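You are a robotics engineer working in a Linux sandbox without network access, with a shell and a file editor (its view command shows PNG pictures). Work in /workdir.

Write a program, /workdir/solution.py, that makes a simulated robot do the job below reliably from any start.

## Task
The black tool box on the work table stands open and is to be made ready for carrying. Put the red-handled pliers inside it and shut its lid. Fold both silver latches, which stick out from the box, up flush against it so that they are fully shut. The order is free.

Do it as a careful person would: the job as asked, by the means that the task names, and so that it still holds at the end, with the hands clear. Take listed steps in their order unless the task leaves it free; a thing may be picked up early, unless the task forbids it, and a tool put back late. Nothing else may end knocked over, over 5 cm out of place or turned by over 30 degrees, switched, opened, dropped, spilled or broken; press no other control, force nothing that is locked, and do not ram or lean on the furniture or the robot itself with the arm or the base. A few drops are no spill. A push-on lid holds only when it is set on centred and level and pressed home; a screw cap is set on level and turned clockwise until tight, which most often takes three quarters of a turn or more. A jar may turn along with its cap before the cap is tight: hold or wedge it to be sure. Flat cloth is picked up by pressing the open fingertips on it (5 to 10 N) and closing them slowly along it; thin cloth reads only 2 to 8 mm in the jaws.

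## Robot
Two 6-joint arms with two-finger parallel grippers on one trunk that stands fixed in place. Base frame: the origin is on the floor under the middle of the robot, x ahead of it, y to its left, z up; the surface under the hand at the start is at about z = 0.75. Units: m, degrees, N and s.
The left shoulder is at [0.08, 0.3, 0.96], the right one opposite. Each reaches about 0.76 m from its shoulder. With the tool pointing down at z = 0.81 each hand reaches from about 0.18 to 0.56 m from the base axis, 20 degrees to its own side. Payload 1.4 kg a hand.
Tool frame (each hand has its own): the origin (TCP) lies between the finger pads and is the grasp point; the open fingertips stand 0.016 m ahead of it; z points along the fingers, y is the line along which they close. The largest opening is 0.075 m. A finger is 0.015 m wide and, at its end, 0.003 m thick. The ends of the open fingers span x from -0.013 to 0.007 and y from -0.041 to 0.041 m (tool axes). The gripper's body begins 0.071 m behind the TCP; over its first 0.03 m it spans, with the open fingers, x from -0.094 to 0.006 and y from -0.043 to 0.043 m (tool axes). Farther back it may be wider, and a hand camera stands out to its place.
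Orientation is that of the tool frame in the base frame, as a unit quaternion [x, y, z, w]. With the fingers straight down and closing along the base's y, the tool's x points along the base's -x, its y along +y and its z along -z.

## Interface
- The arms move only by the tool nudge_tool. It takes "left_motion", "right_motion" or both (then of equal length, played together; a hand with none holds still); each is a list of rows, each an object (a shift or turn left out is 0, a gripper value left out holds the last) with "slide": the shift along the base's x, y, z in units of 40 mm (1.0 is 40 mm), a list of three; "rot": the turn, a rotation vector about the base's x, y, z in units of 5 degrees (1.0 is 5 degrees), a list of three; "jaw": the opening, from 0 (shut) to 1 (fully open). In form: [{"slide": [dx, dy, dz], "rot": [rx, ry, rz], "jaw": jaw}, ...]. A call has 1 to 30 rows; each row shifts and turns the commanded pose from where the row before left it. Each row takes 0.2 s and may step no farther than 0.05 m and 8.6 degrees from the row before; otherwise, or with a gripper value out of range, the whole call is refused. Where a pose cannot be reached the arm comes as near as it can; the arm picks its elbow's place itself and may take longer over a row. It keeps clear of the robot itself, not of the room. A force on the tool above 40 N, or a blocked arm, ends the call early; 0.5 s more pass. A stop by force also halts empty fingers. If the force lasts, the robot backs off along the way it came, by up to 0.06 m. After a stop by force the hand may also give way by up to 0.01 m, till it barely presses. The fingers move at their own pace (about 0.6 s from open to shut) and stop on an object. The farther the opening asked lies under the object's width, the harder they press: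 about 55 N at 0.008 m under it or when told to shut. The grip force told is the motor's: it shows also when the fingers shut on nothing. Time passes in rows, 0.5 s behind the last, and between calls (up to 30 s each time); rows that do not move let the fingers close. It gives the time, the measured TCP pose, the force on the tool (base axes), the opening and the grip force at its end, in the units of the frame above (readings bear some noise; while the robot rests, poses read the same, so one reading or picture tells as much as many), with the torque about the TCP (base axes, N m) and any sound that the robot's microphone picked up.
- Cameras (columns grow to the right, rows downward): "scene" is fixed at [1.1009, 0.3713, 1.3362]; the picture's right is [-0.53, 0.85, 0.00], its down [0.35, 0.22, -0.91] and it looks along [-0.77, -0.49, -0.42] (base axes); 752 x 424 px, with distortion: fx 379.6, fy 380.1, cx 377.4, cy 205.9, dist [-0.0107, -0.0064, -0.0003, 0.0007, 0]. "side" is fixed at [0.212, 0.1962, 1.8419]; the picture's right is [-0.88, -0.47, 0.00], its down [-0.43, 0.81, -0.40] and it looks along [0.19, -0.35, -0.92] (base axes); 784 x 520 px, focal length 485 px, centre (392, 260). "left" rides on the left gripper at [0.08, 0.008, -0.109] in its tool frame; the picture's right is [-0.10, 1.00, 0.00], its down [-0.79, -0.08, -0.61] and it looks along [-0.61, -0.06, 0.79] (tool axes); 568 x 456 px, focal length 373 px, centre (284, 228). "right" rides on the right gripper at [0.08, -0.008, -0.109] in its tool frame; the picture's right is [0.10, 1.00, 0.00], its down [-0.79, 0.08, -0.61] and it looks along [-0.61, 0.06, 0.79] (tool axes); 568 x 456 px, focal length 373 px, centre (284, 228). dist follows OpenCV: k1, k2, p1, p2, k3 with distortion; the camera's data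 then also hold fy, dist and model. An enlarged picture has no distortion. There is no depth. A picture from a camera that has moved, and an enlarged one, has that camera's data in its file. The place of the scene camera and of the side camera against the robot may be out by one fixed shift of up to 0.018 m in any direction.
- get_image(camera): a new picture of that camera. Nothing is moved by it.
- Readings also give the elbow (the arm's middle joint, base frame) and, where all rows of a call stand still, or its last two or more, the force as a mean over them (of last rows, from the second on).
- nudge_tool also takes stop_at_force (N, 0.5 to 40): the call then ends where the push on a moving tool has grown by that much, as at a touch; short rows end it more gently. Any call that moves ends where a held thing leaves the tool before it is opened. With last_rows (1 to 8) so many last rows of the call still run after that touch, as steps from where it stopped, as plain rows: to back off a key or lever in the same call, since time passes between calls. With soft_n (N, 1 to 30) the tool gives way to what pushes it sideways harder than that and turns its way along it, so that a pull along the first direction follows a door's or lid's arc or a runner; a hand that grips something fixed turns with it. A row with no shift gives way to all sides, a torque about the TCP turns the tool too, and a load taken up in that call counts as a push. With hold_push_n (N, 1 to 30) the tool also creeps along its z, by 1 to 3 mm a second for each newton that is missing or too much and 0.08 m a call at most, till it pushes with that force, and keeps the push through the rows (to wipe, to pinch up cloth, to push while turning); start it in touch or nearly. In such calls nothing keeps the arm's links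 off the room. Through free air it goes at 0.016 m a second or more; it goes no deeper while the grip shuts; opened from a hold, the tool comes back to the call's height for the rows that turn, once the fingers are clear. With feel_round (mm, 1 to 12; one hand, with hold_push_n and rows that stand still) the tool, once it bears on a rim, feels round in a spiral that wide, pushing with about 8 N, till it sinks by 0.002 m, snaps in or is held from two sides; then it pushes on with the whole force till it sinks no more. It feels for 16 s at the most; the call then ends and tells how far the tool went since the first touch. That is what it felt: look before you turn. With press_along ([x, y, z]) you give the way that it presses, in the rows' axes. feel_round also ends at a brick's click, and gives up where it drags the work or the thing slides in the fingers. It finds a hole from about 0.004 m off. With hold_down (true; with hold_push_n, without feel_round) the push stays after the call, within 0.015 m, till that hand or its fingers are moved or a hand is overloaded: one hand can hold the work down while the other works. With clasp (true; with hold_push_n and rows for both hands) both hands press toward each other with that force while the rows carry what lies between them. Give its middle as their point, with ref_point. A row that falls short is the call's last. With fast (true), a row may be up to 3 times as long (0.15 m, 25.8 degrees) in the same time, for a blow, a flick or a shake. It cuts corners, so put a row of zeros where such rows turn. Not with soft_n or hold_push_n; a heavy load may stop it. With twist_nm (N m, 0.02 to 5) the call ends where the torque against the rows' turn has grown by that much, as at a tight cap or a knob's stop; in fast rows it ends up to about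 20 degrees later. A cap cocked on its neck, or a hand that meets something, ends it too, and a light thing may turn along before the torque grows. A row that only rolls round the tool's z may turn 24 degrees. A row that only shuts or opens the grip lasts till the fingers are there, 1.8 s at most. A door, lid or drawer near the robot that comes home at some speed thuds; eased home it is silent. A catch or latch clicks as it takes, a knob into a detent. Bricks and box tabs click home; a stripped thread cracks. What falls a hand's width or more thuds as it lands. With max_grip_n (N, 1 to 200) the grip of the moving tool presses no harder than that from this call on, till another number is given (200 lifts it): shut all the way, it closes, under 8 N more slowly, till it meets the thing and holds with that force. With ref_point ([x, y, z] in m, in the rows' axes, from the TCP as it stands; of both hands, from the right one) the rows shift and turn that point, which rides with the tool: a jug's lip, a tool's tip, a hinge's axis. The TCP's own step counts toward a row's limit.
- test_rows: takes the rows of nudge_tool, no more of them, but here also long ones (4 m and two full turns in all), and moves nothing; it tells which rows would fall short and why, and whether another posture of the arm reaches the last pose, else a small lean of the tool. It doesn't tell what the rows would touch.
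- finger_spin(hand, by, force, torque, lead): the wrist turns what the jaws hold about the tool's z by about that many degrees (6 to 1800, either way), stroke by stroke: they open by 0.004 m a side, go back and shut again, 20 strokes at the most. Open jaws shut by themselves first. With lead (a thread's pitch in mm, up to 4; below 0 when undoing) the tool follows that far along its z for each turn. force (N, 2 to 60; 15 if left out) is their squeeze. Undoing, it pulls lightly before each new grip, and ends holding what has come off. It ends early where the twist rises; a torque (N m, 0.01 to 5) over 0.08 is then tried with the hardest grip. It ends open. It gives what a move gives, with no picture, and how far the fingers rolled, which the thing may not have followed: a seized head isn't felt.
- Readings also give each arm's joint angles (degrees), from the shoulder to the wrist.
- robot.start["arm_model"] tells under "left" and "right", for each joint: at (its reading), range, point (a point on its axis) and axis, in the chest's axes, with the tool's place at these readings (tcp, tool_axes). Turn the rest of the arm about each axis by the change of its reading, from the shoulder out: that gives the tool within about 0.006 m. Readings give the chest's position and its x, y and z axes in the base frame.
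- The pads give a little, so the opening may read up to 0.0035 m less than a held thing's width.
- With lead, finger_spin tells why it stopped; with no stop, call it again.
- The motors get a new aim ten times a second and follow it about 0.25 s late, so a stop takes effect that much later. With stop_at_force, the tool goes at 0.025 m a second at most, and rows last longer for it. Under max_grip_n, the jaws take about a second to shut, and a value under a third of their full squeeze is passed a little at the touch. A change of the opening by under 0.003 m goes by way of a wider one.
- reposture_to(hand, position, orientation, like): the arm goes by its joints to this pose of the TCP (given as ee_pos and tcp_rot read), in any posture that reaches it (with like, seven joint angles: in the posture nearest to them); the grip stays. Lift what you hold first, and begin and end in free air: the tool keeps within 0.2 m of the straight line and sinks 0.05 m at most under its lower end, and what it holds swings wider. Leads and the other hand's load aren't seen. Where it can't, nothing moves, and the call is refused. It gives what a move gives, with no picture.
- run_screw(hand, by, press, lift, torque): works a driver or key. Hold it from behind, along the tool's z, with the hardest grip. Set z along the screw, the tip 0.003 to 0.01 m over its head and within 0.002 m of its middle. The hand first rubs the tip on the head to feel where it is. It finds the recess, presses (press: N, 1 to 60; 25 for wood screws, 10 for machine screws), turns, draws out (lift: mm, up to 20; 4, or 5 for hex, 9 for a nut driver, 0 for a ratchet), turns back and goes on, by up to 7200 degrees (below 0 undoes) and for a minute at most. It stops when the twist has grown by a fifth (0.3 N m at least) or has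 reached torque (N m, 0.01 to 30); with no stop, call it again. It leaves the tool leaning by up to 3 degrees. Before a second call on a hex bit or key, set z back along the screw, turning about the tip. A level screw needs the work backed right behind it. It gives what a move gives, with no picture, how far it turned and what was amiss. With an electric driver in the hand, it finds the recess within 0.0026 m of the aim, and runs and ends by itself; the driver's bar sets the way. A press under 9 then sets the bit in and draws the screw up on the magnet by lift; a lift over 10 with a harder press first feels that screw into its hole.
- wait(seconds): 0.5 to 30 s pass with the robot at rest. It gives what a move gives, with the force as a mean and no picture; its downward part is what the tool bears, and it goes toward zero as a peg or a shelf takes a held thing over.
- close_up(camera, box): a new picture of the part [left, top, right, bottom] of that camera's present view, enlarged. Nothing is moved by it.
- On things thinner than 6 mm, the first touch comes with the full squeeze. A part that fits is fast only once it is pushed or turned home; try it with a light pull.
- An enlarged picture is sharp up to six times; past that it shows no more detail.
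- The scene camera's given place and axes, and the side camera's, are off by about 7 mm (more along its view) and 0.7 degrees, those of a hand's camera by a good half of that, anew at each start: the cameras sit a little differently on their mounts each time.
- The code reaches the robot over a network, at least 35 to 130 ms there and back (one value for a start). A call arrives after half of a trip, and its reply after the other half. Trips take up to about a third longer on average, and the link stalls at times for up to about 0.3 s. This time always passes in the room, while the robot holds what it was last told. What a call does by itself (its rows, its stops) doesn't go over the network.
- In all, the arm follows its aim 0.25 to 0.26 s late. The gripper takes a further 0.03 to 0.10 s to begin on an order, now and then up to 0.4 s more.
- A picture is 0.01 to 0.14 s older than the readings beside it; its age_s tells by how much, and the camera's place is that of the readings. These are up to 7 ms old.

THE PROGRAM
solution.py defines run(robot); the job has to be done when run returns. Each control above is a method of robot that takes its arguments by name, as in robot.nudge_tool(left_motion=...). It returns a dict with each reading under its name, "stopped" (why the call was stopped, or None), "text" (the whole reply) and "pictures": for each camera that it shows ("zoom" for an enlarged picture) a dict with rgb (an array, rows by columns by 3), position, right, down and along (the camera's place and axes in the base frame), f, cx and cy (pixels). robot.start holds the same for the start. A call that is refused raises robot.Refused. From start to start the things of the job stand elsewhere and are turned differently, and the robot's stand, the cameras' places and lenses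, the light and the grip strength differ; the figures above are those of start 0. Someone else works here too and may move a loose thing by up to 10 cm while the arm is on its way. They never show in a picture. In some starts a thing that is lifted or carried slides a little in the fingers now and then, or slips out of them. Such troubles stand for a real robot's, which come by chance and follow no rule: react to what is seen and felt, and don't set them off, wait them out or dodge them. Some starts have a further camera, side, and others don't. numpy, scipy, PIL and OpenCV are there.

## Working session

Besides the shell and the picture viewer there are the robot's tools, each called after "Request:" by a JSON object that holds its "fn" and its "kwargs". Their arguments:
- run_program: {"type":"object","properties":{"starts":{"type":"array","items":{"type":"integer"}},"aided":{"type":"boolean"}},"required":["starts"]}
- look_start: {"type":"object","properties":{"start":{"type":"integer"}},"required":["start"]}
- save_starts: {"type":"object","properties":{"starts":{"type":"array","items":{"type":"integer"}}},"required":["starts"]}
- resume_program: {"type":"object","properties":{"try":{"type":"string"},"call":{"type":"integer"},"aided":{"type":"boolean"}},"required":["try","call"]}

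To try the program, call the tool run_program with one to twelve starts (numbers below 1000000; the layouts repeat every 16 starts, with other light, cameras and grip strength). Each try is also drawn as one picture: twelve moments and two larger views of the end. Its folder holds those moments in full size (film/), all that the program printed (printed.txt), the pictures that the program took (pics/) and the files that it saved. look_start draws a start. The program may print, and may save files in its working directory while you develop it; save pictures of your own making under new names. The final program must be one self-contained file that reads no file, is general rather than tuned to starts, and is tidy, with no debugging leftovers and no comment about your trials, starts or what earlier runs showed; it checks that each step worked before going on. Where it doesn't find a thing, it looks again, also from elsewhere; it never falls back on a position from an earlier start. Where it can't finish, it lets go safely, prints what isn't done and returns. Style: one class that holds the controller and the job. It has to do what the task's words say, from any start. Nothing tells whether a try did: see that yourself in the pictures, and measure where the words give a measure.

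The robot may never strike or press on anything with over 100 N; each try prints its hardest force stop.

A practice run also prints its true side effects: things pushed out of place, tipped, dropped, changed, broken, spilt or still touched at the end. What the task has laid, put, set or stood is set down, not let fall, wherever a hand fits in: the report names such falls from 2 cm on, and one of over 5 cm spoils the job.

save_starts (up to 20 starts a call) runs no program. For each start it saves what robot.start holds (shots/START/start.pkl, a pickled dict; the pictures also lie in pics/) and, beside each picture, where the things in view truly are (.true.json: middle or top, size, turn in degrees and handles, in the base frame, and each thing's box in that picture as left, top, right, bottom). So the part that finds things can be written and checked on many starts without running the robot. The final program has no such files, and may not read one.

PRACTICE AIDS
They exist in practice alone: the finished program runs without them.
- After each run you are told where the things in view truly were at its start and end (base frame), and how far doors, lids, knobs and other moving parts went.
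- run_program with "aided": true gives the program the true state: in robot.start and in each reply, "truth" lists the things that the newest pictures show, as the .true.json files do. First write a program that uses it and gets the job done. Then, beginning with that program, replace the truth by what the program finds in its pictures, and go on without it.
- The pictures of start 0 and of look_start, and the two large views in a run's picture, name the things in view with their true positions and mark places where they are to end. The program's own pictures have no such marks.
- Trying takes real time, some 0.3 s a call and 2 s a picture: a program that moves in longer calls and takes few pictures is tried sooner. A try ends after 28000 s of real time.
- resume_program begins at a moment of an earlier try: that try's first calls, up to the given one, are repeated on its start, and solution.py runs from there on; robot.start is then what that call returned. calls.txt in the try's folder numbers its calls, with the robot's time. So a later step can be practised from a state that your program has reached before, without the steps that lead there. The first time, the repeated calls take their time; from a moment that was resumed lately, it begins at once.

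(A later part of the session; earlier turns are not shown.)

Request:
{"fn": "run_program", "kwargs": {"starts": [331,324], "aided": true}}

```text
start 331: the program ran to its end; ended at 812 s after 367 calls; force stops 0; side effects: none; picture: runs/043_start331/film.png
truly, at the start (base frame, m): pliers middle [0.239, -0.085, 0.758], turned 3.0 degrees; tool box top [0.552, 0.07, 0.76], turned -135.0 degrees; tool box lid middle [0.672, -0.059, 0.975], turned to 105.0 degrees (shut 0.0, open 105.0); left catch middle [0.536, 0.236, 0.841], turned to 100.0 degrees (shut 0.0, open 100.0); right catch middle [0.381, 0.081, 0.835], turned to 100.0 degrees (shut 0.0, open 100.0); screw middle [0.551, -0.316, 0.821], turned -135.0 degrees; chair seat middle [0.467, -0.492, 0.79], turned -135.0 degrees; tool box middle [0.55, 0.069, 0.82], turned -135.0 degrees; screw middle [0.643, -0.192, 0.769], turned 156.0 degrees; screw middle [0.649, -0.189, 0.766], turned -90.0 degrees; screw middle [0.661, -0.197, 0.771], turned -19.0 degrees; screw middle [0.67, -0.206, 0.77], turned -131.0 degrees; screw middle [0.688, -0.225, 0.769], turned 87.0 degrees; washer middle [0.668, -0.18, 0.763], turned -75.0 degrees; screw middle [0.679, -0.2, 0.771], turned -158.0 degrees; screw middle [0.673, -0.181, 0.767], turned 75.0 degrees
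truly, at the end (base frame, m): pliers middle [0.501, 0.037, 0.766], turned -141.0 degrees; tool box top [0.552, 0.07, 0.76], turned -135.0 degrees; tool box lid middle [0.672, -0.059, 0.975], turned to 105.0 degrees (shut 0.0, open 105.0); left catch middle [0.536, 0.236, 0.841], turned to 100.0 degrees (shut 0.0, open 100.0); right catch middle [0.381, 0.081, 0.835], turned to 100.0 degrees (shut 0.0, open 100.0); chair seat middle [0.467, -0.492, 0.79], turned -135.0 degrees; flat screwdriver middle [0.266, -0.679, 0.764], turned -39.0 degrees; screw middle [0.467, -0.221, 0.821], turned -135.0 degrees; screw middle [0.551, -0.316, 0.821], turned -135.0 degrees; gas lift column middle [0.15, -0.834, 1.078], slid to 0.1 (shut 0.0, open 0.1); tension knob middle [0.089, -0.78, 0.846], turned to 720.0 degrees (shut 0.0, open 2160.0); screw middle [0.639, -0.404, 0.821], turned -135.0 degrees; rocking housing middle [0.13, -0.816, 0.809], turned to -0.0 degrees (shut 0.0, open 12.0)
truly, parts that move: tool box lid turns from 0 (shut) to 105 (open) degrees: 105 at the start, 105 to 105 on the way, 105 at the end; left catch turns from 0 (shut) to 100 (open) degrees: 100 at the start, 100 to 100 on the way, 100 at the end; right catch turns from 0 (shut) to 100 (open) degrees: 100 at the start, 100 to 100 on the way, 100 at the end; gas lift column slides from 0 (shut) to 100 (open) mm: 100 at the start, 100 to 100 on the way, 100 at the end; tension knob turns from 0 (shut) to 2160 (open) degrees: 720 at the start, 720 to 720 on the way, 720 at the end; rocking housing turns from 0 (shut) to 12 (open) degrees: -0 at the start, -0 to -0 on the way, -0 at the end
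Trying again: the pliers have moved.
Trying again: something lies too close beside the pliers.
Trying again: something lies too close beside the pliers.
Trying again: something lies too close beside the pliers.
PROP front 2.5
PROPPED lid 105.0 L 100.0 R 100.0 box [0.55, 0.069, 0.82] pl [0.431, 0.155, 0.824] -44.0 tilt 57
stowed True lid 105.0 L 100.0 R 100.0 box [0.55, 0.069, 0.82] pl [0.501, 0.037, 0.766] -141.0 tilt 1 ['scene']
t 811.6 cpu 330

start 324: the program ran to its end; ended at 445 s after 164 calls; force stops 0; side effects: none; picture: runs/043_start324/film.png
truly, at the start (base frame, m): pliers middle [0.287, -0.126, 0.758], turned -174.0 degrees; tool box top [0.658, 0.034, 0.76], turned -135.0 degrees; tool box lid middle [0.778, -0.095, 0.975], turned to 105.0 degrees (shut 0.0, open 105.0); left catch middle [0.642, 0.201, 0.841], turned to 100.0 degrees (shut 0.0, open 100.0); right catch middle [0.487, 0.045, 0.835], turned to 100.0 degrees (shut 0.0, open 100.0); screw middle [0.573, -0.256, 0.821], turned -135.0 degrees; chair seat middle [0.573, -0.527, 0.79], turned -135.0 degrees; screw middle [0.749, -0.227, 0.769], turned 156.0 degrees; tool box middle [0.656, 0.033, 0.82], turned -135.0 degrees; flat screwdriver middle [0.372, -0.714, 0.764], turned -39.0 degrees; screw middle [0.807, -0.272, 0.766], turned 21.0 degrees; screw tray middle [0.806, -0.242, 0.77], turned -135.0 degrees; screw middle [0.81, -0.252, 0.767], turned 54.0 degrees; cross-head screwdriver middle [0.718, -0.153, 0.764], turned -140.0 degrees; screw middle [0.815, -0.289, 0.766], turned 165.0 degrees; screw middle [0.807, -0.223, 0.766], turned -152.0 degrees
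truly, at the end (base frame, m): pliers middle [0.637, 0.003, 0.767], turned 98.0 degrees; tool box top [0.66, 0.033, 0.76], turned -134.0 degrees; tool box lid middle [0.782, -0.094, 0.975], turned to 105.0 degrees (shut 0.0, open 105.0); left catch middle [0.641, 0.199, 0.842], turned to 100.0 degrees (shut 0.0, open 100.0); right catch middle [0.489, 0.04, 0.835], turned to 100.0 degrees (shut 0.0, open 100.0); flat screwdriver middle [0.372, -0.714, 0.764], turned -39.0 degrees; chair seat middle [0.573, -0.527, 0.79], turned -135.0 degrees; screw middle [0.573, -0.256, 0.821], turned -135.0 degrees; tension knob middle [0.195, -0.815, 0.846], turned to 720.0 degrees (shut 0.0, open 2160.0); gas lift column middle [0.256, -0.869, 1.078], slid to 0.1 (shut 0.0, open 0.1); screw middle [0.658, -0.351, 0.821], turned -135.0 degrees; rocking housing middle [0.236, -0.852, 0.809], turned to -0.0 degrees (shut 0.0, open 12.0)
truly, parts that move: tool box lid turns from 0 (shut) to 105 (open) degrees: 105 at the start, 104.9 to 105 on the way, 105 at the end; left catch turns from 0 (shut) to 100 (open) degrees: 100 at the start, 100 to 100 on the way, 100 at the end; right catch turns from 0 (shut) to 100 (open) degrees: 100 at the start, 100 to 100 on the way, 100 at the end; tension knob turns from 0 (shut) to 2160 (open) degrees: 720 at the start, 720 to 720 on the way, 720 at the end; gas lift column slides from 0 (shut) to 100 (open) mm: 100 at the start, 100 to 100 on the way, 100 at the end; rocking housing turns from 0 (shut) to 12 (open) degrees: -0 at the start, -0 to -0 on the way, -0 at the end
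Trying again: the pliers have moved.
PROP end 2.0
PROPPED lid 105.0 L 100.0 R 100.0 box [0.656, 0.033, 0.82] pl [0.431, -0.074, 0.828] -153.0 tilt 60
Trying again: the pliers are no longer where they were.
stowed True lid 105.0 L 100.0 R 100.0 box [0.658, 0.032, 0.82] pl [0.637, 0.003, 0.767] 98.0 tilt 3 ['scene']
t 445.3 cpu 185
```

```bash
cd /workdir; sed -n '1,/PROP/p' runs/043_start331/log.txt | grep -v -E "observe|picture #|travel|search" | cut -c1-260 | sed -e 's/err .* F \[/F [/' -e 's/lid 105.0 L 100.0 R 100.0//' | sed -n 1,220p
```

```text
l t1.4 n4 tip [0.341 0.298 0.195] F [-0.7, -0.2, -2.8] T [-0.02, -0.06, 0.05] w 0.0751   |  box [0.55, 0.069, 0.82] pl [0.239, -0.085, 0.758] 3.0 tilt 1
  l t3.9 n9 tip [0.288 0.459 0.233] F [4.0, 1.0, 2.0] T [0.02, 0.08, 0.02] w 0.0751   |  box [0.55, 0.069, 0.82] pl [0.239, -0.085, 0.758] 3.0 tilt 1
r t5.3 n4 tip [ 0.343 -0.298  0.195] F [2.3, -0.8, -1.2] T [0.03, -0.04, 0.01] w 0.0751   |  box [0.55, 0.069, 0.82] pl [0.239, -0.085, 0.758] 3.0 tilt 1
  r t7.8 n9 tip [ 0.287 -0.459  0.234] F [4.1, -1.6, 3.4] T [0.0, 0.08, 0.07] w 0.0751   |  box [0.55, 0.069, 0.82] pl [0.239, -0.085, 0.758] 3.0 tilt 1
find_box []
find_pliers []
  spot scene score 0.61 shown 0.48 at [0.756 0.131 0.779] -125.2 spread 18 raised 0.000
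    r t16.5 n12 tip [ 0.053 -0.435  0.26 ] F [5.9, 0.1, 3.3] T [0.11, 0.05, -0.02] w 0.0751   |  box [0.55, 0.069, 0.82] pl [0.239, -0.085, 0.758] 3.0 tilt 1
  spot right score 0.83 shown 0.69 at [ 0.256 -0.068  0.761] 6.7 spread 0 raised 0.000
  inspect_pliers ['right']
      r t24.3 n18 tip [-0.082 -0.309  0.174] F [-2.1, 0.8, 1.2] T [-0.09, 0.0, -0.03] w 0.0751   |  box [0.55, 0.069, 0.82] pl [0.239, -0.085, 0.758] 3.0 tilt 1
    spot right score 0.92 shown 0.99 at [ 0.23  -0.055  0.761] 3.7 spread 0 raised 0.000
pick_up []
    r t61.1 n30 tip [ 0.16  -0.497  0.24 ] F [4.4, -0.1, 2.3] T [-0.03, 0.07, 0.04] w 0.0751   |  box [0.55, 0.069, 0.82] pl [0.239, -0.085, 0.758] 3.0 tilt 1
    r t62.9 n6 tip [ 0.175 -0.557  0.255] F [3.1, -2.2, 2.0] T [-0.04, 0.03, 0.0] w 0.0751   |  box [0.55, 0.069, 0.82] pl [0.239, -0.085, 0.758] 3.0 tilt 1
  sight_box ['left']
      l t67.5 n18 tip [-0.108 -0.175  0.315] F [-0.9, 1.2, -2.2] T [-0.04, 0.05, -0.09] w 0.0751   |  box [0.55, 0.069, 0.82] pl [0.239, -0.085, 0.758] 3.0 tilt 1
  inspect_pliers ['left']
      l t70.8 n6 tip [-0.153 -0.299  0.151] F [2.2, -2.3, 2.4] T [0.09, -0.04, 0.0] w 0.0751   |  box [0.55, 0.069, 0.82] pl [0.239, -0.085, 0.758] 3.0 tilt 1
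    spot left score 0.94 shown 0.99 at [ 0.238 -0.081  0.754] 1.8 spread 0 raised 0.000
  seize ['left']
      l t75.8 n3 tip [-0.161 -0.343  0.135] F [-1.7, 2.9, -0.7] T [0.05, -0.04, -0.05] w 0.0751   |  box [0.55, 0.069, 0.82] pl [0.239, -0.085, 0.758] 3.0 tilt 1
    l t77.0 n3 tip [-0.15  -0.345  0.098] F [-5.3, 7.6, 1.3] T [0.07, 0.0, 0.03] w 0.0751   |  box [0.55, 0.069, 0.82] pl [0.239, -0.085, 0.758] 3.0 tilt 1
    sink ['left']
      l t77.9 n1 tip [-0.149 -0.346  0.09 ] F [-4.0, 2.7, 0.6] T [0.08, -0.01, 0.02] w 0.0751   |  box [0.55, 0.069, 0.82] pl [0.239, -0.085, 0.758] 3.0 tilt 1
      l t78.7 n1 tip [-0.145 -0.345  0.08 ] F [-3.4, 3.1, 0.1] T [0.05, -0.01, 0.04] w 0.0751   |  box [0.55, 0.069, 0.82] pl [0.239, -0.085, 0.758] 3.0 tilt 1
      l t79.5 n1 tip [-0.141 -0.345  0.069] F [-4.2, 5.0, 0.2] T [0.06, -0.02, 0.03] w 0.0751   |  box [0.55, 0.069, 0.82] pl [0.239, -0.085, 0.758] 3.0 tilt 1
      l t80.4 n1 tip [-0.138 -0.344  0.058] F [-4.2, 4.6, 0.9] T [0.05, -0.04, 0.02] w 0.0751   |  box [0.55, 0.069, 0.82] pl [0.227, -0.113, 0.758] 6.0 tilt 1
    spot left score 0.97 shown 0.81 at [ 0.22  -0.111  0.754] -11.4 spread 27 raised 0.000
    !! the pliers have moved
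  !! the pliers have moved
draw_back []
  back_off ['left']
    l t83.3 n5 tip [-0.117 -0.361  0.09 ] F [-6.5, 10.1, 0.1] T [-0.05, -0.03, -0.02] w 0.0751   |  box [0.55, 0.069, 0.82] pl [0.19, -0.167, 0.758] -12.0 tilt 1
    l t85.0 n5 tip [-0.119 -0.358  0.122] F [4.1, -4.0, -1.2] T [-0.05, -0.03, -0.02] w 0.0751   |  box [0.55, 0.069, 0.82] pl [0.19, -0.167, 0.758] -12.0 tilt 1
    l t89.8 n21 tip [-0.465  0.094  0.231] F [3.4, 0.1, 3.4] T [-0.06, 0.05, 0.07] w 0.0751   |  box [0.55, 0.069, 0.82] pl [0.19, -0.167, 0.758] -12.0 tilt 1
  back_off ['right']
find_box []
  angle lid 105.0
  angle lid 105.0
  lidangle 105.0
find_pliers []
  inspect_pliers ['right']
      r t95.8 n12 tip [-0.099 -0.397  0.202] F [1.8, 1.2, 1.2] T [-0.15, -0.03, 0.01] w 0.0751   |  box [0.55, 0.069, 0.82] pl [0.19, -0.167, 0.758] -12.0 tilt 1
    spot right score 0.93 shown 0.72 at [ 0.198 -0.144  0.754] -26.1 spread 24 raised 0.000
      r t101.9 n18 tip [-0.007 -0.32   0.158] F [1.9, -0.3, 0.1] T [0.01, 0.05, -0.06] w 0.0751   |  box [0.55, 0.069, 0.82] pl [0.19, -0.167, 0.758] -12.0 tilt 1
    spot right score 0.95 shown 0.86 at [ 0.19  -0.131  0.754] -24.7 spread 27 raised 0.000
pick_up []
  sight_box ['right']
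      r t120.4 n21 tip [-0.093 -0.189  0.304] F [-0.3, 0.4, -2.8] T [-0.02, 0.03, 0.09] w 0.0751   |  box [0.55, 0.069, 0.82] pl [0.19, -0.167, 0.758] -12.0 tilt 1
  inspect_pliers ['right']
      r t124.4 n10 tip [-0.066 -0.378  0.152] F [2.3, 1.6, 2.1] T [-0.12, -0.05, -0.07] w 0.0751   |  box [0.55, 0.069, 0.82] pl [0.19, -0.167, 0.758] -12.0 tilt 1
    spot right score 0.94 shown 0.76 at [ 0.192 -0.149  0.756] -24.9 spread 25 raised 0.000
  seize ['right']
      r t132.8 n3 tip [-0.032 -0.386  0.136] F [7.2, 3.8, -0.5] T [0.07, 0.08, 0.04] w 0.0561   |  box [0.55, 0.069, 0.82] pl [0.19, -0.167, 0.758] -12.0 tilt 1
    r t134.1 n3 tip [-0.031 -0.385  0.099] F [0.9, 0.7, 2.7] T [0.04, 0.05, 0.02] w 0.0561   |  box [0.55, 0.069, 0.82] pl [0.19, -0.167, 0.758] -12.0 tilt 1
    sink ['right']
      r t134.9 n1 tip [-0.032 -0.385  0.09 ] F [0.5, -1.1, 1.9] T [0.02, 0.04, 0.02] w 0.0561   |  box [0.55, 0.069, 0.82] pl [0.19, -0.167, 0.758] -12.0 tilt 1
      r t135.8 n1 tip [-0.032 -0.386  0.08 ] F [0.8, -0.4, 1.6] T [0.03, 0.08, 0.0] w 0.0561   |  box [0.55, 0.069, 0.82] pl [0.19, -0.167, 0.758] -12.0 tilt 1
      r t136.6 n1 tip [-0.032 -0.388  0.069] F [0.5, 0.7, 2.0] T [0.02, 0.03, 0.02] w 0.0561   |  box [0.55, 0.069, 0.82] pl [0.19, -0.167, 0.758] -12.0 tilt 1
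      r t137.4 n1 tip [-0.032 -0.388  0.059] F [0.4, 0.2, 1.2] T [0.0, 0.08, -0.03] w 0.0561   |  box [0.55, 0.069, 0.82] pl [0.19, -0.167, 0.758] -12.0 tilt 1
    spot right score 0.86 shown 0.38 at [ 0.192 -0.151  0.756] -24.4 spread 26 raised 0.000
    settle ['right']
      r t139.2 n1 tip [-0.031 -0.389  0.056] F [-0.4, 1.3, 1.8] T [0.0, 0.05, -0.02] w 0.0561   |  box [0.55, 0.069, 0.82] pl [0.19, -0.167, 0.758] -12.0 tilt 1
    sink ['right']
      r t140.1 n1 tip [-0.031 -0.389  0.044] F [-1.2, -0.5, 2.6] T [0.01, 0.11, -0.02] w 0.0561   |  box [0.55, 0.069, 0.82] pl [0.19, -0.167, 0.758] -12.0 tilt 1
      r t140.9 n1 tip [-0.03  -0.389  0.032] F [-0.6, 2.0, 4.9] T [-0.4, -0.31, 0.05] w 0.0558   |  box [0.55, 0.069, 0.82] pl [0.19, -0.167, 0.758] -12.0 tilt 1
      r t141.8 n1 tip [-0.029 -0.389  0.03 ] F [-4.7, 1.6, 15.4] T [-1.36, -0.9, 0.09] w 0.0558   |  box [0.55, 0.069, 0.82] pl [0.19, -0.167, 0.758] -12.0 tilt 1
    spot right score 0.56 shown 0.30 at [ 0.191 -0.151  0.781] -24.7 spread 19 raised 0.025
    spot right score 0.78 shown 0.35 at [ 0.193 -0.151  0.756] -24.5 spread 27 raised 0.000
    note_obstacle ['right']
      !! something lies too close beside the pliers
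    !! something lies too close beside the pliers
  !! something lies too close beside the pliers
draw_back []
  back_off ['left']
  back_off ['right']
    r t145.5 n6 tip [-0.028 -0.356  0.053] F [-2.7, -1.9, 1.3] T [0.0, -0.06, 0.04] w 0.0561   |  box [0.55, 0.069, 0.82] pl [0.19, -0.167, 0.758] -12.0 tilt 1
    r t147.0 n4 tip [-0.047 -0.337  0.077] F [0.2, -0.6, -2.4] T [-0.02, -0.07, 0.04] w 0.0561   |  box [0.55, 0.069, 0.82] pl [0.19, -0.167, 0.758] -12.0 tilt 1
    r t148.4 n4 tip [-0.047 -0.339  0.113] F [-0.1, 0.1, -2.8] T [-0.01, -0.01, 0.01] w 0.0561   |  box [0.55, 0.069, 0.82] pl [0.19, -0.167, 0.758] -12.0 tilt 1
    r t152.0 n15 tip [ 0.181 -0.56   0.257] F [0.4, 1.3, -1.3] T [0.01, -0.08, -0.04] w 0.0561   |  box [0.55, 0.069, 0.82] pl [0.19, -0.167, 0.758] -12.0 tilt 1
find_box []
  angle lid 105.0
  angle lid 105.0
  lidangle 105.0
find_pliers []
  inspect_pliers ['right']
      r t159.4 n18 tip [-0.075 -0.34   0.17 ] F [-4.4, -5.5, -1.9] T [0.06, -0.06, -0.05] w 0.0561   |  box [0.55, 0.069, 0.82] pl [0.19, -0.167, 0.758] -12.0 tilt 1
    spot right score 0.94 shown 0.56 at [ 0.191 -0.147  0.756] -26.0 spread 23 raised 0.000
pick_up []
  sight_box ['right']
      r t184.3 n18 tip [-0.034 -0.24   0.225] F [-1.4, 0.2, -0.9] T [-0.05, -0.09, -0.03] w 0.0561   |  box [0.55, 0.069, 0.82] pl [0.19, -0.167, 0.758] -12.0 tilt 1
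  inspect_pliers ['right']
      r t188.0 n6 tip [-0.095 -0.361  0.14 ] F [0.2, -1.7, 0.9] T [0.07, -0.01, 0.0] w 0.0561   |  box [0.55, 0.069, 0.82] pl [0.19, -0.167, 0.758] -12.0 tilt 1
    spot right score 1.08 shown 0.59 at [ 0.191 -0.146  0.757] -24.4 spread 26 raised 0.000
  seize ['right']
      r t200.8 n3 tip [-0.114 -0.371  0.138] F [2.5, 2.9, 0.9] T [-0.09, 0.03, 0.06] w 0.0381   |  box [0.55, 0.069, 0.82] pl [0.19, -0.167, 0.758] -12.0 tilt 1
    r t202.1 n3 tip [-0.116 -0.375  0.098] F [1.2, -0.2, 1.8] T [-0.05, 0.0, 0.04] w 0.0381   |  box [0.55, 0.069, 0.82] pl [0.19, -0.167, 0.758] -12.0 tilt 1
    sink ['right']
      r t202.9 n1 tip [-0.116 -0.376  0.086] F [-0.3, 0.3, 2.2] T [-0.07, 0.04, 0.05] w 0.0381   |  box [0.55, 0.069, 0.82] pl [0.19, -0.167, 0.758] -12.0 tilt 1
      r t203.8 n1 tip [-0.118 -0.378  0.072] F [-0.2, 0.2, 2.6] T [-0.05, 0.01, 0.06] w 0.0381   |  box [0.55, 0.069, 0.82] pl [0.19, -0.167, 0.758] -12.0 tilt 1
      r t204.6 n1 tip [-0.12  -0.379  0.058] F [0.3, -1.1, 2.3] T [-0.06, -0.03, 0.01] w 0.0381   |  box [0.55, 0.069, 0.82] pl [0.19, -0.167, 0.758] -12.0 tilt 1
    spot right score 1.03 shown 0.53 at [ 0.193 -0.146  0.757] -24.7 spread 25 raised 0.000
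    settle ['right']
      r t206.8 n1 tip [-0.121 -0.379  0.058] F [0.8, 0.0, 1.4] T [-0.06, 0.0, 0.01] w 0.0381   |  box [0.55, 0.069, 0.82] pl [0.19, -0.167, 0.758] -12.0 tilt 1
    sink ['right']
      r t207.7 n1 tip [-0.123 -0.38   0.046] F [0.9, -0.8, 1.3] T [-0.08, 0.02, 0.06] w 0.0381   |  box [0.55, 0.069, 0.82] pl [0.19, -0.167, 0.758] -12.0 tilt 1
      r t208.5 n1 tip [-0.124 -0.382  0.034] F [1.3, -0.2, 0.7] T [-0.07, -0.01, 0.05] w 0.0381   |  box [0.55, 0.069, 0.82] pl [0.19, -0.167, 0.758] -12.0 tilt 1
      r t209.4 n1 tip [-0.126 -0.383  0.02 ] F [-0.2, -1.3, 1.9] T [-0.1, 0.01, 0.06] w 0.0381   |  box [0.55, 0.069, 0.82] pl [0.19, -0.167, 0.758] -12.0 tilt 1
    touch_down ['right']
      r t210.2 n1 tip [-0.127 -0.384  0.015] F [-1.7, -1.7, 2.1] T [-0.07, 0.0, 0.08] w 0.0381   |  box [0.55, 0.069, 0.82] pl [0.19, -0.167, 0.758] -12.0 tilt 1
      r t211.0 n1 tip [-0.127 -0.384  0.012] F [0.3, -0.8, 2.2] T [-0.1, -0.01, 0.01] w 0.0381   |  box [0.55, 0.069, 0.82] pl [0.19, -0.167, 0.758] -12.0 tilt 1
      r t211.9 n1 tip [-0.128 -0.384  0.011] F [-0.5, -1.5, 3.8] T [-0.09, 0.01, 0.06] w 0.0381   |  box [0.55, 0.069, 0.82] pl [0.19, -0.167, 0.758] -12.0 tilt 1
      r t212.7 n1 tip [-0.128 -0.385  0.01 ] F [-0.8, -1.6, 7.1] T [-0.22, -0.08, 0.12] w 0.0381   |  box [0.55, 0.069, 0.82] pl [0.19, -0.167, 0.758] -12.0 tilt 1
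      r t213.6 n1 tip [-0.129 -0.386  0.009] F [-3.8, -0.4, 4.3] T [-0.16, -0.19, -0.02] w 0.0381   |  box [0.55, 0.069, 0.82] pl [0.19, -0.167, 0.758] -12.0 tilt 1
      r t214.4 n1 tip [-0.13  -0.387  0.007] F [0.4, -2.5, 12.2] T [-0.37, -0.15, 0.11] w 0.0381   |  box [0.55, 0.069, 0.82] pl [0.19, -0.167, 0.758] -12.0 tilt 1
    spot right score 1.02 shown 0.53 at [ 0.197 -0.149  0.756] -30.1 spread 20 raised -0.000
    spot right score 1.02 shown 0.53 at [ 0.197 -0.149  0.757] -29.9 spread 20 raised 0.000
    r t218.6 n4 tip [-0.132 -0.39   0.031] F [-1.9, -2.0, 0.0] T [0.0, -0.06, -0.07] w 0.0381   |  box [0.55, 0.069, 0.82] pl [0.19, -0.167, 0.758] -12.0 tilt 1
    settle ['right']
      r t219.9 n3 tip [-0.112 -0.376  0.033] F [-1.4, -0.2, -1.7] T [0.03, -0.05, 0.09] w 0.0381   |  box [0.55, 0.069, 0.82] pl [0.19, -0.167, 0.758] -12.0 tilt 1
      r t220.7 n1 tip [-0.114 -0.375  0.035] F [3.0, 1.0, -2.7] T [-0.01, -0.01, 0.02] w 0.0381   |  box [0.55, 0.069, 0.82] pl [0.19, -0.167, 0.758] -12.0 tilt 1
      r t221.6 n1 tip [-0.118 -0.38   0.033] F [5.1, 0.3, -2.8] T [-0.06, -0.01, 0.06] w 0.0381   |  box [0.55, 0.069, 0.82] pl [0.19, -0.167, 0.758] -12.0 tilt 1
      r t222.4 n1 tip [-0.119 -0.38   0.034] F [2.0, -0.1, -2.1] T [-0.03, -0.04, 0.03] w 0.0381   |  box [0.55, 0.069, 0.82] pl [0.19, -0.167, 0.758] -12.0 tilt 1
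    sink ['right']
      r t223.2 n1 tip [-0.118 -0.376  0.03 ] F [0.4, -0.7, 1.9] T [-0.05, -0.02, 0.06] w 0.0381   |  box [0.55, 0.069, 0.82] pl [0.19, -0.167, 0.758] -12.0 tilt 1
      r t224.1 n1 tip [-0.118 -0.377  0.023] F [-1.0, -2.1, 4.0] T [-0.11, 0.0, 0.05] w 0.0381   |  box [0.55, 0.069, 0.82] pl [0.19, -0.167, 0.758] -12.0 tilt 1
    touch_down ['right']
      r t224.9 n1 tip [-0.118 -0.377  0.018] F [1.0, -0.1, 2.1] T [-0.1, 0.02, 0.02] w 0.0381   |  box [0.55, 0.069, 0.82] pl [0.19, -0.167, 0.758] -12.0 tilt 1
      r t225.8 n1 tip [-0.118 -0.378  0.016] F [-0.1, 0.0, 1.7] T [-0.11, 0.0, 0.01] w 0.0381   |  box [0.55, 0.069, 0.82] pl [0.19, -0.167, 0.758] -12.0 tilt 1
      r t226.6 n1 tip [-0.119 -0.379  0.014] F [-0.2, -0.9, 5.3] T [-0.13, 0.04, 0.06] w 0.0381   |  box [0.55, 0.069, 0.82] pl [0.19, -0.167, 0.758] -12.0 tilt 1
      r t227.4 n1 tip [-0.12  -0.379  0.013] F [-1.9, -2.9, 7.5] T [-0.16, 0.0, 0.03] w 0.0381   |  box [0.55, 0.069, 0.82] pl [0.19, -0.167, 0.758] -12.0 tilt 1
      r t228.3 n1 tip [-0.12  -0.38   0.012] F [-0.6, -2.4, 10.1] T [-0.29, 0.01, 0.08] w 0.0381   |  box [0.55, 0.069, 0.82] pl [0.19, -0.167, 0.758] -12.0 tilt 1
      r t229.1 n1 tip [-0.121 -0.381  0.011] F [0.1, -1.8, 10.1] T [-0.28, 0.09, 0.08] w 0.0381   |  box [0.55, 0.069, 0.82] pl [0.19, -0.167, 0.758] -12.0 tilt 1
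      r t230.0 n1 tip [-0.122 -0.381  0.009] F [0.5, -3.1, 11.1] T [-0.33, 0.1, 0.08] w 0.0381   |  box [0.55, 0.069, 0.82] pl [0.19, -0.167, 0.758] -12.0 tilt 1
      r t230.8 n1 tip [-0.122 -0.382  0.009] F [0.5, -4.8, 14.9] T [-0.44, -0.07, 0.1] w 0.0381   |  box [0.55, 0.069, 0.82] pl [0.19, -0.167, 0.758] -12.0 tilt 1
    spot right score 1.00 shown 0.55 at [ 0.197 -0.149  0.758] -30.2 spread 20 raised 0.001
    spot right score 1.00 shown 0.55 at [ 0.197 -0.149  0.757] -30.2 spread 20 raised 0.000
    r t235.1 n4 tip [-0.125 -0.39   0.011] F [1.9, -4.5, 14.0] T [-0.39, -0.16, -0.05] w 0.0133   |  box [0.55, 0.069, 0.82] pl [0.197, -0.161, 0.758] -4.0 tilt 0
  tug ['right']
    r t239.5 n4 tip [-0.122 -0.375  0.013] F [0.7, -1.3, -1.7] T [0.04, 0.02, 0.06] w 0.0133   |  box [0.55, 0.069, 0.82] pl [0.209, -0.153, 0.758] -6.0 tilt 1
    r t240.7 n3 tip [-0.119 -0.358  0.012] F [-2.5, -1.4, 0.4] T [0.02, 0.04, 0.03] w 0.0133   |  box [0.55, 0.069, 0.82] pl [0.22, -0.142, 0.759] -10.0 tilt 2
    r t242.1 n3 tip [-0.117 -0.34   0.012] F [1.0, 0.5, -2.4] T [-0.07, -0.15, 0.04] w 0.0133   |  box [0.55, 0.069, 0.82] pl [0.232, -0.131, 0.759] -13.0 tilt 2
    r t243.3 n3 tip [-0.115 -0.326  0.011] F [-2.5, -1.1, 0.4] T [0.01, -0.01, 0.05] w 0.0133   |  box [0.55, 0.069, 0.82] pl [0.241, -0.121, 0.759] -17.0 tilt 2
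    r t244.5 n3 tip [-0.112 -0.309  0.01 ] F [-2.9, -0.7, 0.5] T [0.02, -0.06, 0.08] w 0.0133   |  box [0.55, 0.069, 0.82] pl [0.252, -0.111, 0.759] -20.0 tilt 2
    r t245.8 n3 tip [-0.11  -0.295  0.01 ] F [-7.5, -3.6, 2.5] T [0.02, 0.0, 0.02] w 0.0133   |  box [0.55, 0.069, 0.82] pl [0.26, -0.103, 0.759] -23.0 tilt 2
    r t247.4 n4 tip [-0.111 -0.295  0.01 ] F [-4.7, -2.1, 1.9] T [-0.1, -0.02, 0.05] w 0.0309   |  box [0.55, 0.069, 0.82] pl [0.26, -0.103, 0.758] -23.0 tilt 1
    back_off ['right']
      r t249.1 n5 tip [-0.093 -0.313  0.038] F [3.0, 1.8, -2.4] T [0.01, 0.0, -0.01] w 0.0309   |  box [0.55, 0.069, 0.82] pl [0.26, -0.103, 0.758] -23.0 tilt 1
      r t250.5 n4 tip [-0.096 -0.315  0.075] F [0.7, 0.4, -4.4] T [0.0, -0.08, 0.0] w 0.0309   |  box [0.55, 0.069, 0.82] pl [0.26, -0.103, 0.758] -23.0 tilt 1
      r t252.0 n4 tip [-0.097 -0.316  0.112] F [-0.3, -0.9, -2.5] T [0.02, -0.05, 0.02] w 0.0309   |  box [0.55, 0.069, 0.82] pl [0.26, -0.103, 0.758] -23.0 tilt 1
find_pliers []
  inspect_pliers ['right']
      r t255.8 n15 tip [-0.034 -0.386  0.232] F [-2.5, -1.4, -3.9] T [0.06, 0.0, -0.04] w 0.0309   |  box [0.55, 0.069, 0.82] pl [0.26, -0.103, 0.758] -23.0 tilt 1
    spot right score 0.92 shown 1.00 at [ 0.262 -0.081  0.757] -31.9 spread 20 raised 0.000
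pick_up []
  sight_box ['right']
      r t276.5 n10 tip [-0.016 -0.24   0.267] F [-2.3, -0.5, -4.0] T [-0.09, 0.04, 0.03] w 0.0309   |  box [0.55, 0.069, 0.82] pl [0.26, -0.103, 0.758] -23.0 tilt 1
  inspect_pliers ['right']
      r t280.0 n6 tip [-0.149 -0.263  0.254] F [2.2, 0.0, 1.8] T [-0.04, 0.02, 0.06] w 0.0309   |  box [0.55, 0.069, 0.82] pl [0.26, -0.103, 0.758] -23.0 tilt 1
    spot right score 0.95 shown 1.00 at [ 0.268 -0.084  0.757] -32.7 spread 20 raised 0.000
  seize ['right']
      r t292.3 n6 tip [-0.066 -0.302  0.134] F [-3.8, -1.4, 0.3] T [0.05, 0.03, 0.01] w 0.068   |  box [0.55, 0.069, 0.82] pl [0.26, -0.103, 0.758] -23.0 tilt 1
    r t293.5 n3 tip [-0.065 -0.301  0.093] F [0.2, 0.3, 2.6] T [-0.02, 0.06, -0.05] w 0.068   |  box [0.55, 0.069, 0.82] pl [0.26, -0.103, 0.758] -23.0 tilt 1
    sink ['right']
      r t294.4 n1 tip [-0.066 -0.301  0.086] F [-0.4, -0.2, 2.2] T [-0.02, 0.08, 0.0] w 0.068   |  box [0.55, 0.069, 0.82] pl [0.26, -0.103, 0.758] -23.0 tilt 1
      r t295.2 n1 tip [-0.066 -0.302  0.075] F [0.5, 0.2, 1.2] T [-0.02, 0.05, 0.01] w 0.068   |  box [0.55, 0.069, 0.82] pl [0.26, -0.103, 0.758] -23.0 tilt 1
      r t296.1 n1 tip [-0.065 -0.303  0.065] F [0.7, 2.0, 1.4] T [-0.01, 0.04, 0.0] w 0.068   |  box [0.55, 0.069, 0.82] pl [0.26, -0.103, 0.758] -23.0 tilt 1
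      r t296.9 n1 tip [-0.065 -0.305  0.054] F [-1.0, 0.1, 1.3] T [0.0, 0.09, -0.06] w 0.068   |  box [0.55, 0.069, 0.82] pl [0.26, -0.103, 0.758] -23.0 tilt 1
    spot right score 0.90 shown 0.71 at [ 0.272 -0.088  0.757] -33.2 spread 18 raised 0.000
    settle ['right']
      r t299.1 n1 tip [-0.063 -0.307  0.05 ] F [0.4, 0.9, 1.2] T [-0.02, 0.03, -0.01] w 0.068   |  box [0.55, 0.069, 0.82] pl [0.26, -0.103, 0.758] -23.0 tilt 1
    sink ['right']
      r t299.9 n1 tip [-0.063 -0.308  0.037] F [-0.2, -0.2, 1.7] T [-0.05, 0.03, 0.01] w 0.068   |  box [0.55, 0.069, 0.82] pl [0.26, -0.103, 0.758] -23.0 tilt 1
      r t300.8 n1 tip [-0.063 -0.306  0.025] F [-0.2, 0.7, 2.0] T [-0.03, 0.05, 0.0] w 0.068   |  box [0.55, 0.069, 0.82] pl [0.26, -0.103, 0.758] -23.0 tilt 1
      r t301.6 n1 tip [-0.063 -0.307  0.012] F [-1.3, 0.8, 1.3] T [0.01, 0.05, 0.02] w 0.068   |  box [0.55, 0.069, 0.82] pl [0.26, -0.103, 0.758] -23.0 tilt 1
    touch_down ['right']
      r t302.4 n1 tip [-0.063 -0.307  0.008] F [-0.6, -0.3, 1.4] T [0.0, 0.01, -0.03] w 0.068   |  box [0.55, 0.069, 0.82] pl [0.26, -0.103, 0.758] -23.0 tilt 1
      r t303.3 n1 tip [-0.062 -0.308  0.004] F [-1.2, -0.1, 3.0] T [-0.03, 0.06, -0.01] w 0.068   |  box [0.55, 0.069, 0.82] pl [0.26, -0.103, 0.758] -23.0 tilt 1
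      r t304.1 n1 tip [-0.062 -0.308  0.001] F [-0.2, 0.6, 1.7] T [-0.03, 0.04, -0.01] w 0.068   |  box [0.55, 0.069, 0.82] pl [0.26, -0.103, 0.758] -23.0 tilt 1
      r t305.0 n1 tip [-0.062 -0.308 -0.001] F [0.1, 0.4, 4.6] T [-0.2, 0.11, -0.01] w 0.068   |  box [0.55, 0.069, 0.82] pl [0.26, -0.103, 0.758] -23.0 tilt 1
      r t305.8 n1 tip [-0.062 -0.308 -0.002] F [-2.8, -0.3, 7.2] T [-0.29, 0.18, -0.01] w 0.068   |  box [0.55, 0.069, 0.82] pl [0.26, -0.103, 0.758] -23.0 tilt 1
      r t306.6 n1 tip [-0.062 -0.308 -0.002] F [-1.8, -1.5, 11.7] T [-0.45, 0.28, 0.02] w 0.068   |  box [0.55, 0.069, 0.82] pl [0.26, -0.103, 0.758] -23.0 tilt 1
    spot right score 0.86 shown 0.75 at [ 0.273 -0.088  0.756] -33.3 spread 18 raised -0.001
    spot right score 0.86 shown 0.74 at [ 0.272 -0.087  0.757] -33.2 spread 18 raised 0.000
    r t310.9 n4 tip [-0.062 -0.313 -0.002] F [-2.2, -1.7, 10.5] T [0.01, -0.14, -0.08] w 0.0371   |  box [0.55, 0.069, 0.82] pl [0.265, -0.097, 0.758] -34.0 tilt 0
  tug ['right']
    r t314.5 n2 tip [-0.062 -0.313 -0.001] F [4.7, 3.7, -1.4] T [-0.09, -0.1, 0.06] w 0.0371   |  box [0.55, 0.069, 0.82] pl [0.265, -0.095, 0.758] -37.0 tilt 0
    r t315.6 n2 tip [-0.062 -0.314 -0.001] F [2.5, 2.0, -0.2] T [-0.04, -0.05, 0.05] w 0.0371   |  box [0.55, 0.069, 0.82] pl [0.265, -0.094, 0.758] -40.0 tilt 0
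    r t316.6 n2 tip [-0.062 -0.314 -0.001] F [0.7, 1.8, 0.1] T [-0.07, -0.11, 0.06] w 0.0371   |  box [0.55, 0.069, 0.82] pl [0.265, -0.093, 0.758] -43.0 tilt 0
    r t317.6 n2 tip [-0.063 -0.313 -0.001] F [1.5, 2.1, 2.0] T [-0.12, -0.07, 0.08] w 0.0371   |  box [0.55, 0.069, 0.82] pl [0.265, -0.09, 0.758] -46.0 tilt 0
    r t318.7 n2 tip [-0.062 -0.313 -0.001] F [2.8, 2.8, 0.3] T [-0.12, 0.01, 0.05] w 0.0371   |  box [0.55, 0.069, 0.82] pl [0.267, -0.089, 0.758] -50.0 tilt 0
    r t319.7 n2 tip [-0.061 -0.314 -0.001] F [1.8, 1.0, 0.8] T [-0.05, 0.12, 0.08] w 0.0371   |  box [0.55, 0.069, 0.82] pl [0.269, -0.089, 0.758] -53.0 tilt 1
    r t321.4 n4 tip [-0.061 -0.312 -0.001] F [2.5, 1.4, 1.2] T [-0.12, 0.09, 0.06] w 0.0547   |  box [0.55, 0.069, 0.82] pl [0.269, -0.089, 0.758] -53.0 tilt 1
    back_off ['right']
      r t323.1 n5 tip [-0.062 -0.316  0.034] F [0.9, -0.2, -2.4] T [0.03, -0.03, 0.02] w 0.0547   |  box [0.55, 0.069, 0.82] pl [0.269, -0.089, 0.758] -53.0 tilt 1
      r t324.6 n4 tip [-0.063 -0.319  0.07 ] F [0.6, 0.8, -4.1] T [0.01, -0.08, -0.01] w 0.0547   |  box [0.55, 0.069, 0.82] pl [0.269, -0.089, 0.758] -53.0 tilt 1
      r t326.0 n4 tip [-0.064 -0.32   0.105] F [0.4, -0.7, -2.2] T [0.0, -0.05, 0.01] w 0.0547   |  box [0.55, 0.069, 0.82] pl [0.269, -0.089, 0.758] -53.0 tilt 1
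      r t327.5 n4 tip [-0.064 -0.321  0.14 ] F [-0.2, -0.1, -1.5] T [-0.02, -0.04, 0.03] w 0.0547   |  box [0.55, 0.069, 0.82] pl [0.269, -0.089, 0.758] -53.0 tilt 1
find_pliers []
  inspect_pliers ['right']
      r t330.1 n9 tip [-0.089 -0.372  0.211] F [3.0, 2.3, -1.1] T [0.04, -0.03, -0.02] w 0.0547   |  box [0.55, 0.069, 0.82] pl [0.269, -0.089, 0.758] -53.0 tilt 1
    spot right score 0.90 shown 1.00 at [ 0.274 -0.079  0.757] -52.6 spread 0 raised 0.000
pick_up []
    r t339.5 n18 tip [ 0.179 -0.559  0.257] F [2.8, 0.2, 2.9] T [0.01, 0.06, -0.08] w 0.0547   |  box [0.55, 0.069, 0.82] pl [0.269, -0.089, 0.758] -53.0 tilt 1
  sight_box ['left']
      l t344.2 n18 tip [-0.17  -0.076  0.381] F [-1.5, 3.5, -4.9] T [-0.12, 0.01, -0.01] w 0.0751   |  box [0.55, 0.069, 0.82] pl [0.269, -0.089, 0.758] -53.0 tilt 1
  inspect_pliers ['left']
      l t348.5 n9 tip [-0.13  -0.275  0.146] F [-7.1, 8.9, -2.1] T [0.0, -0.09, -0.08] w 0.0751   |  box [0.55, 0.069, 0.82] pl [0.269, -0.089, 0.758] -53.0 tilt 1
    spot left score 0.94 shown 1.00 at [ 0.27  -0.086  0.757] -53.9 spread 1 raised 0.000
  seize ['left']
      l t353.6 n3 tip [-0.094 -0.308  0.134] F [-4.9, 9.3, -2.1] T [-0.04, 0.02, 0.05] w 0.0751   |  box [0.55, 0.069, 0.82] pl [0.269, -0.089, 0.758] -53.0 tilt 1
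    l t354.7 n2 tip [-0.092 -0.311  0.097] F [1.5, -1.1, 1.7] T [0.03, 0.04, 0.03] w 0.0751   |  box [0.55, 0.069, 0.82] pl [0.269, -0.089, 0.758] -53.0 tilt 1
    sink ['left']
      l t355.5 n1 tip [-0.09  -0.311  0.093] F [0.1, 0.5, 3.2] T [0.03, 0.03, 0.05] w 0.0751   |  box [0.55, 0.069, 0.82] pl [0.269, -0.089, 0.758] -53.0 tilt 1
      l t356.4 n1 tip [-0.091 -0.312  0.08 ] F [-0.2, 0.6, 1.6] T [0.03, 0.04, 0.01] w 0.0751   |  box [0.55, 0.069, 0.82] pl [0.269, -0.089, 0.758] -53.0 tilt 1
      l t357.2 n1 tip [-0.091 -0.313  0.068] F [0.3, 0.2, 1.4] T [0.04, 0.08, 0.05] w 0.0751   |  box [0.55, 0.069, 0.82] pl [0.269, -0.089, 0.758] -53.0 tilt 1
      l t358.0 n1 tip [-0.091 -0.313  0.058] F [-0.2, 1.1, 1.7] T [0.07, 0.06, 0.02] w 0.0751   |  box [0.55, 0.069, 0.82] pl [0.269, -0.089, 0.758] -53.0 tilt 1
    spot left score 0.95 shown 0.96 at [ 0.278 -0.095  0.757] -53.7 spread 1 raised 0.000
    settle ['left']
```

```bash
cd /workdir && cp main.py solution.py && cmp solution.py dev/main_v37.py && awk 'length > 120' solution.py | wc -l && grep -n -i -E "truth|open\(|pickle|runs/|start[0-9]" solution.py
```

```text
0
```

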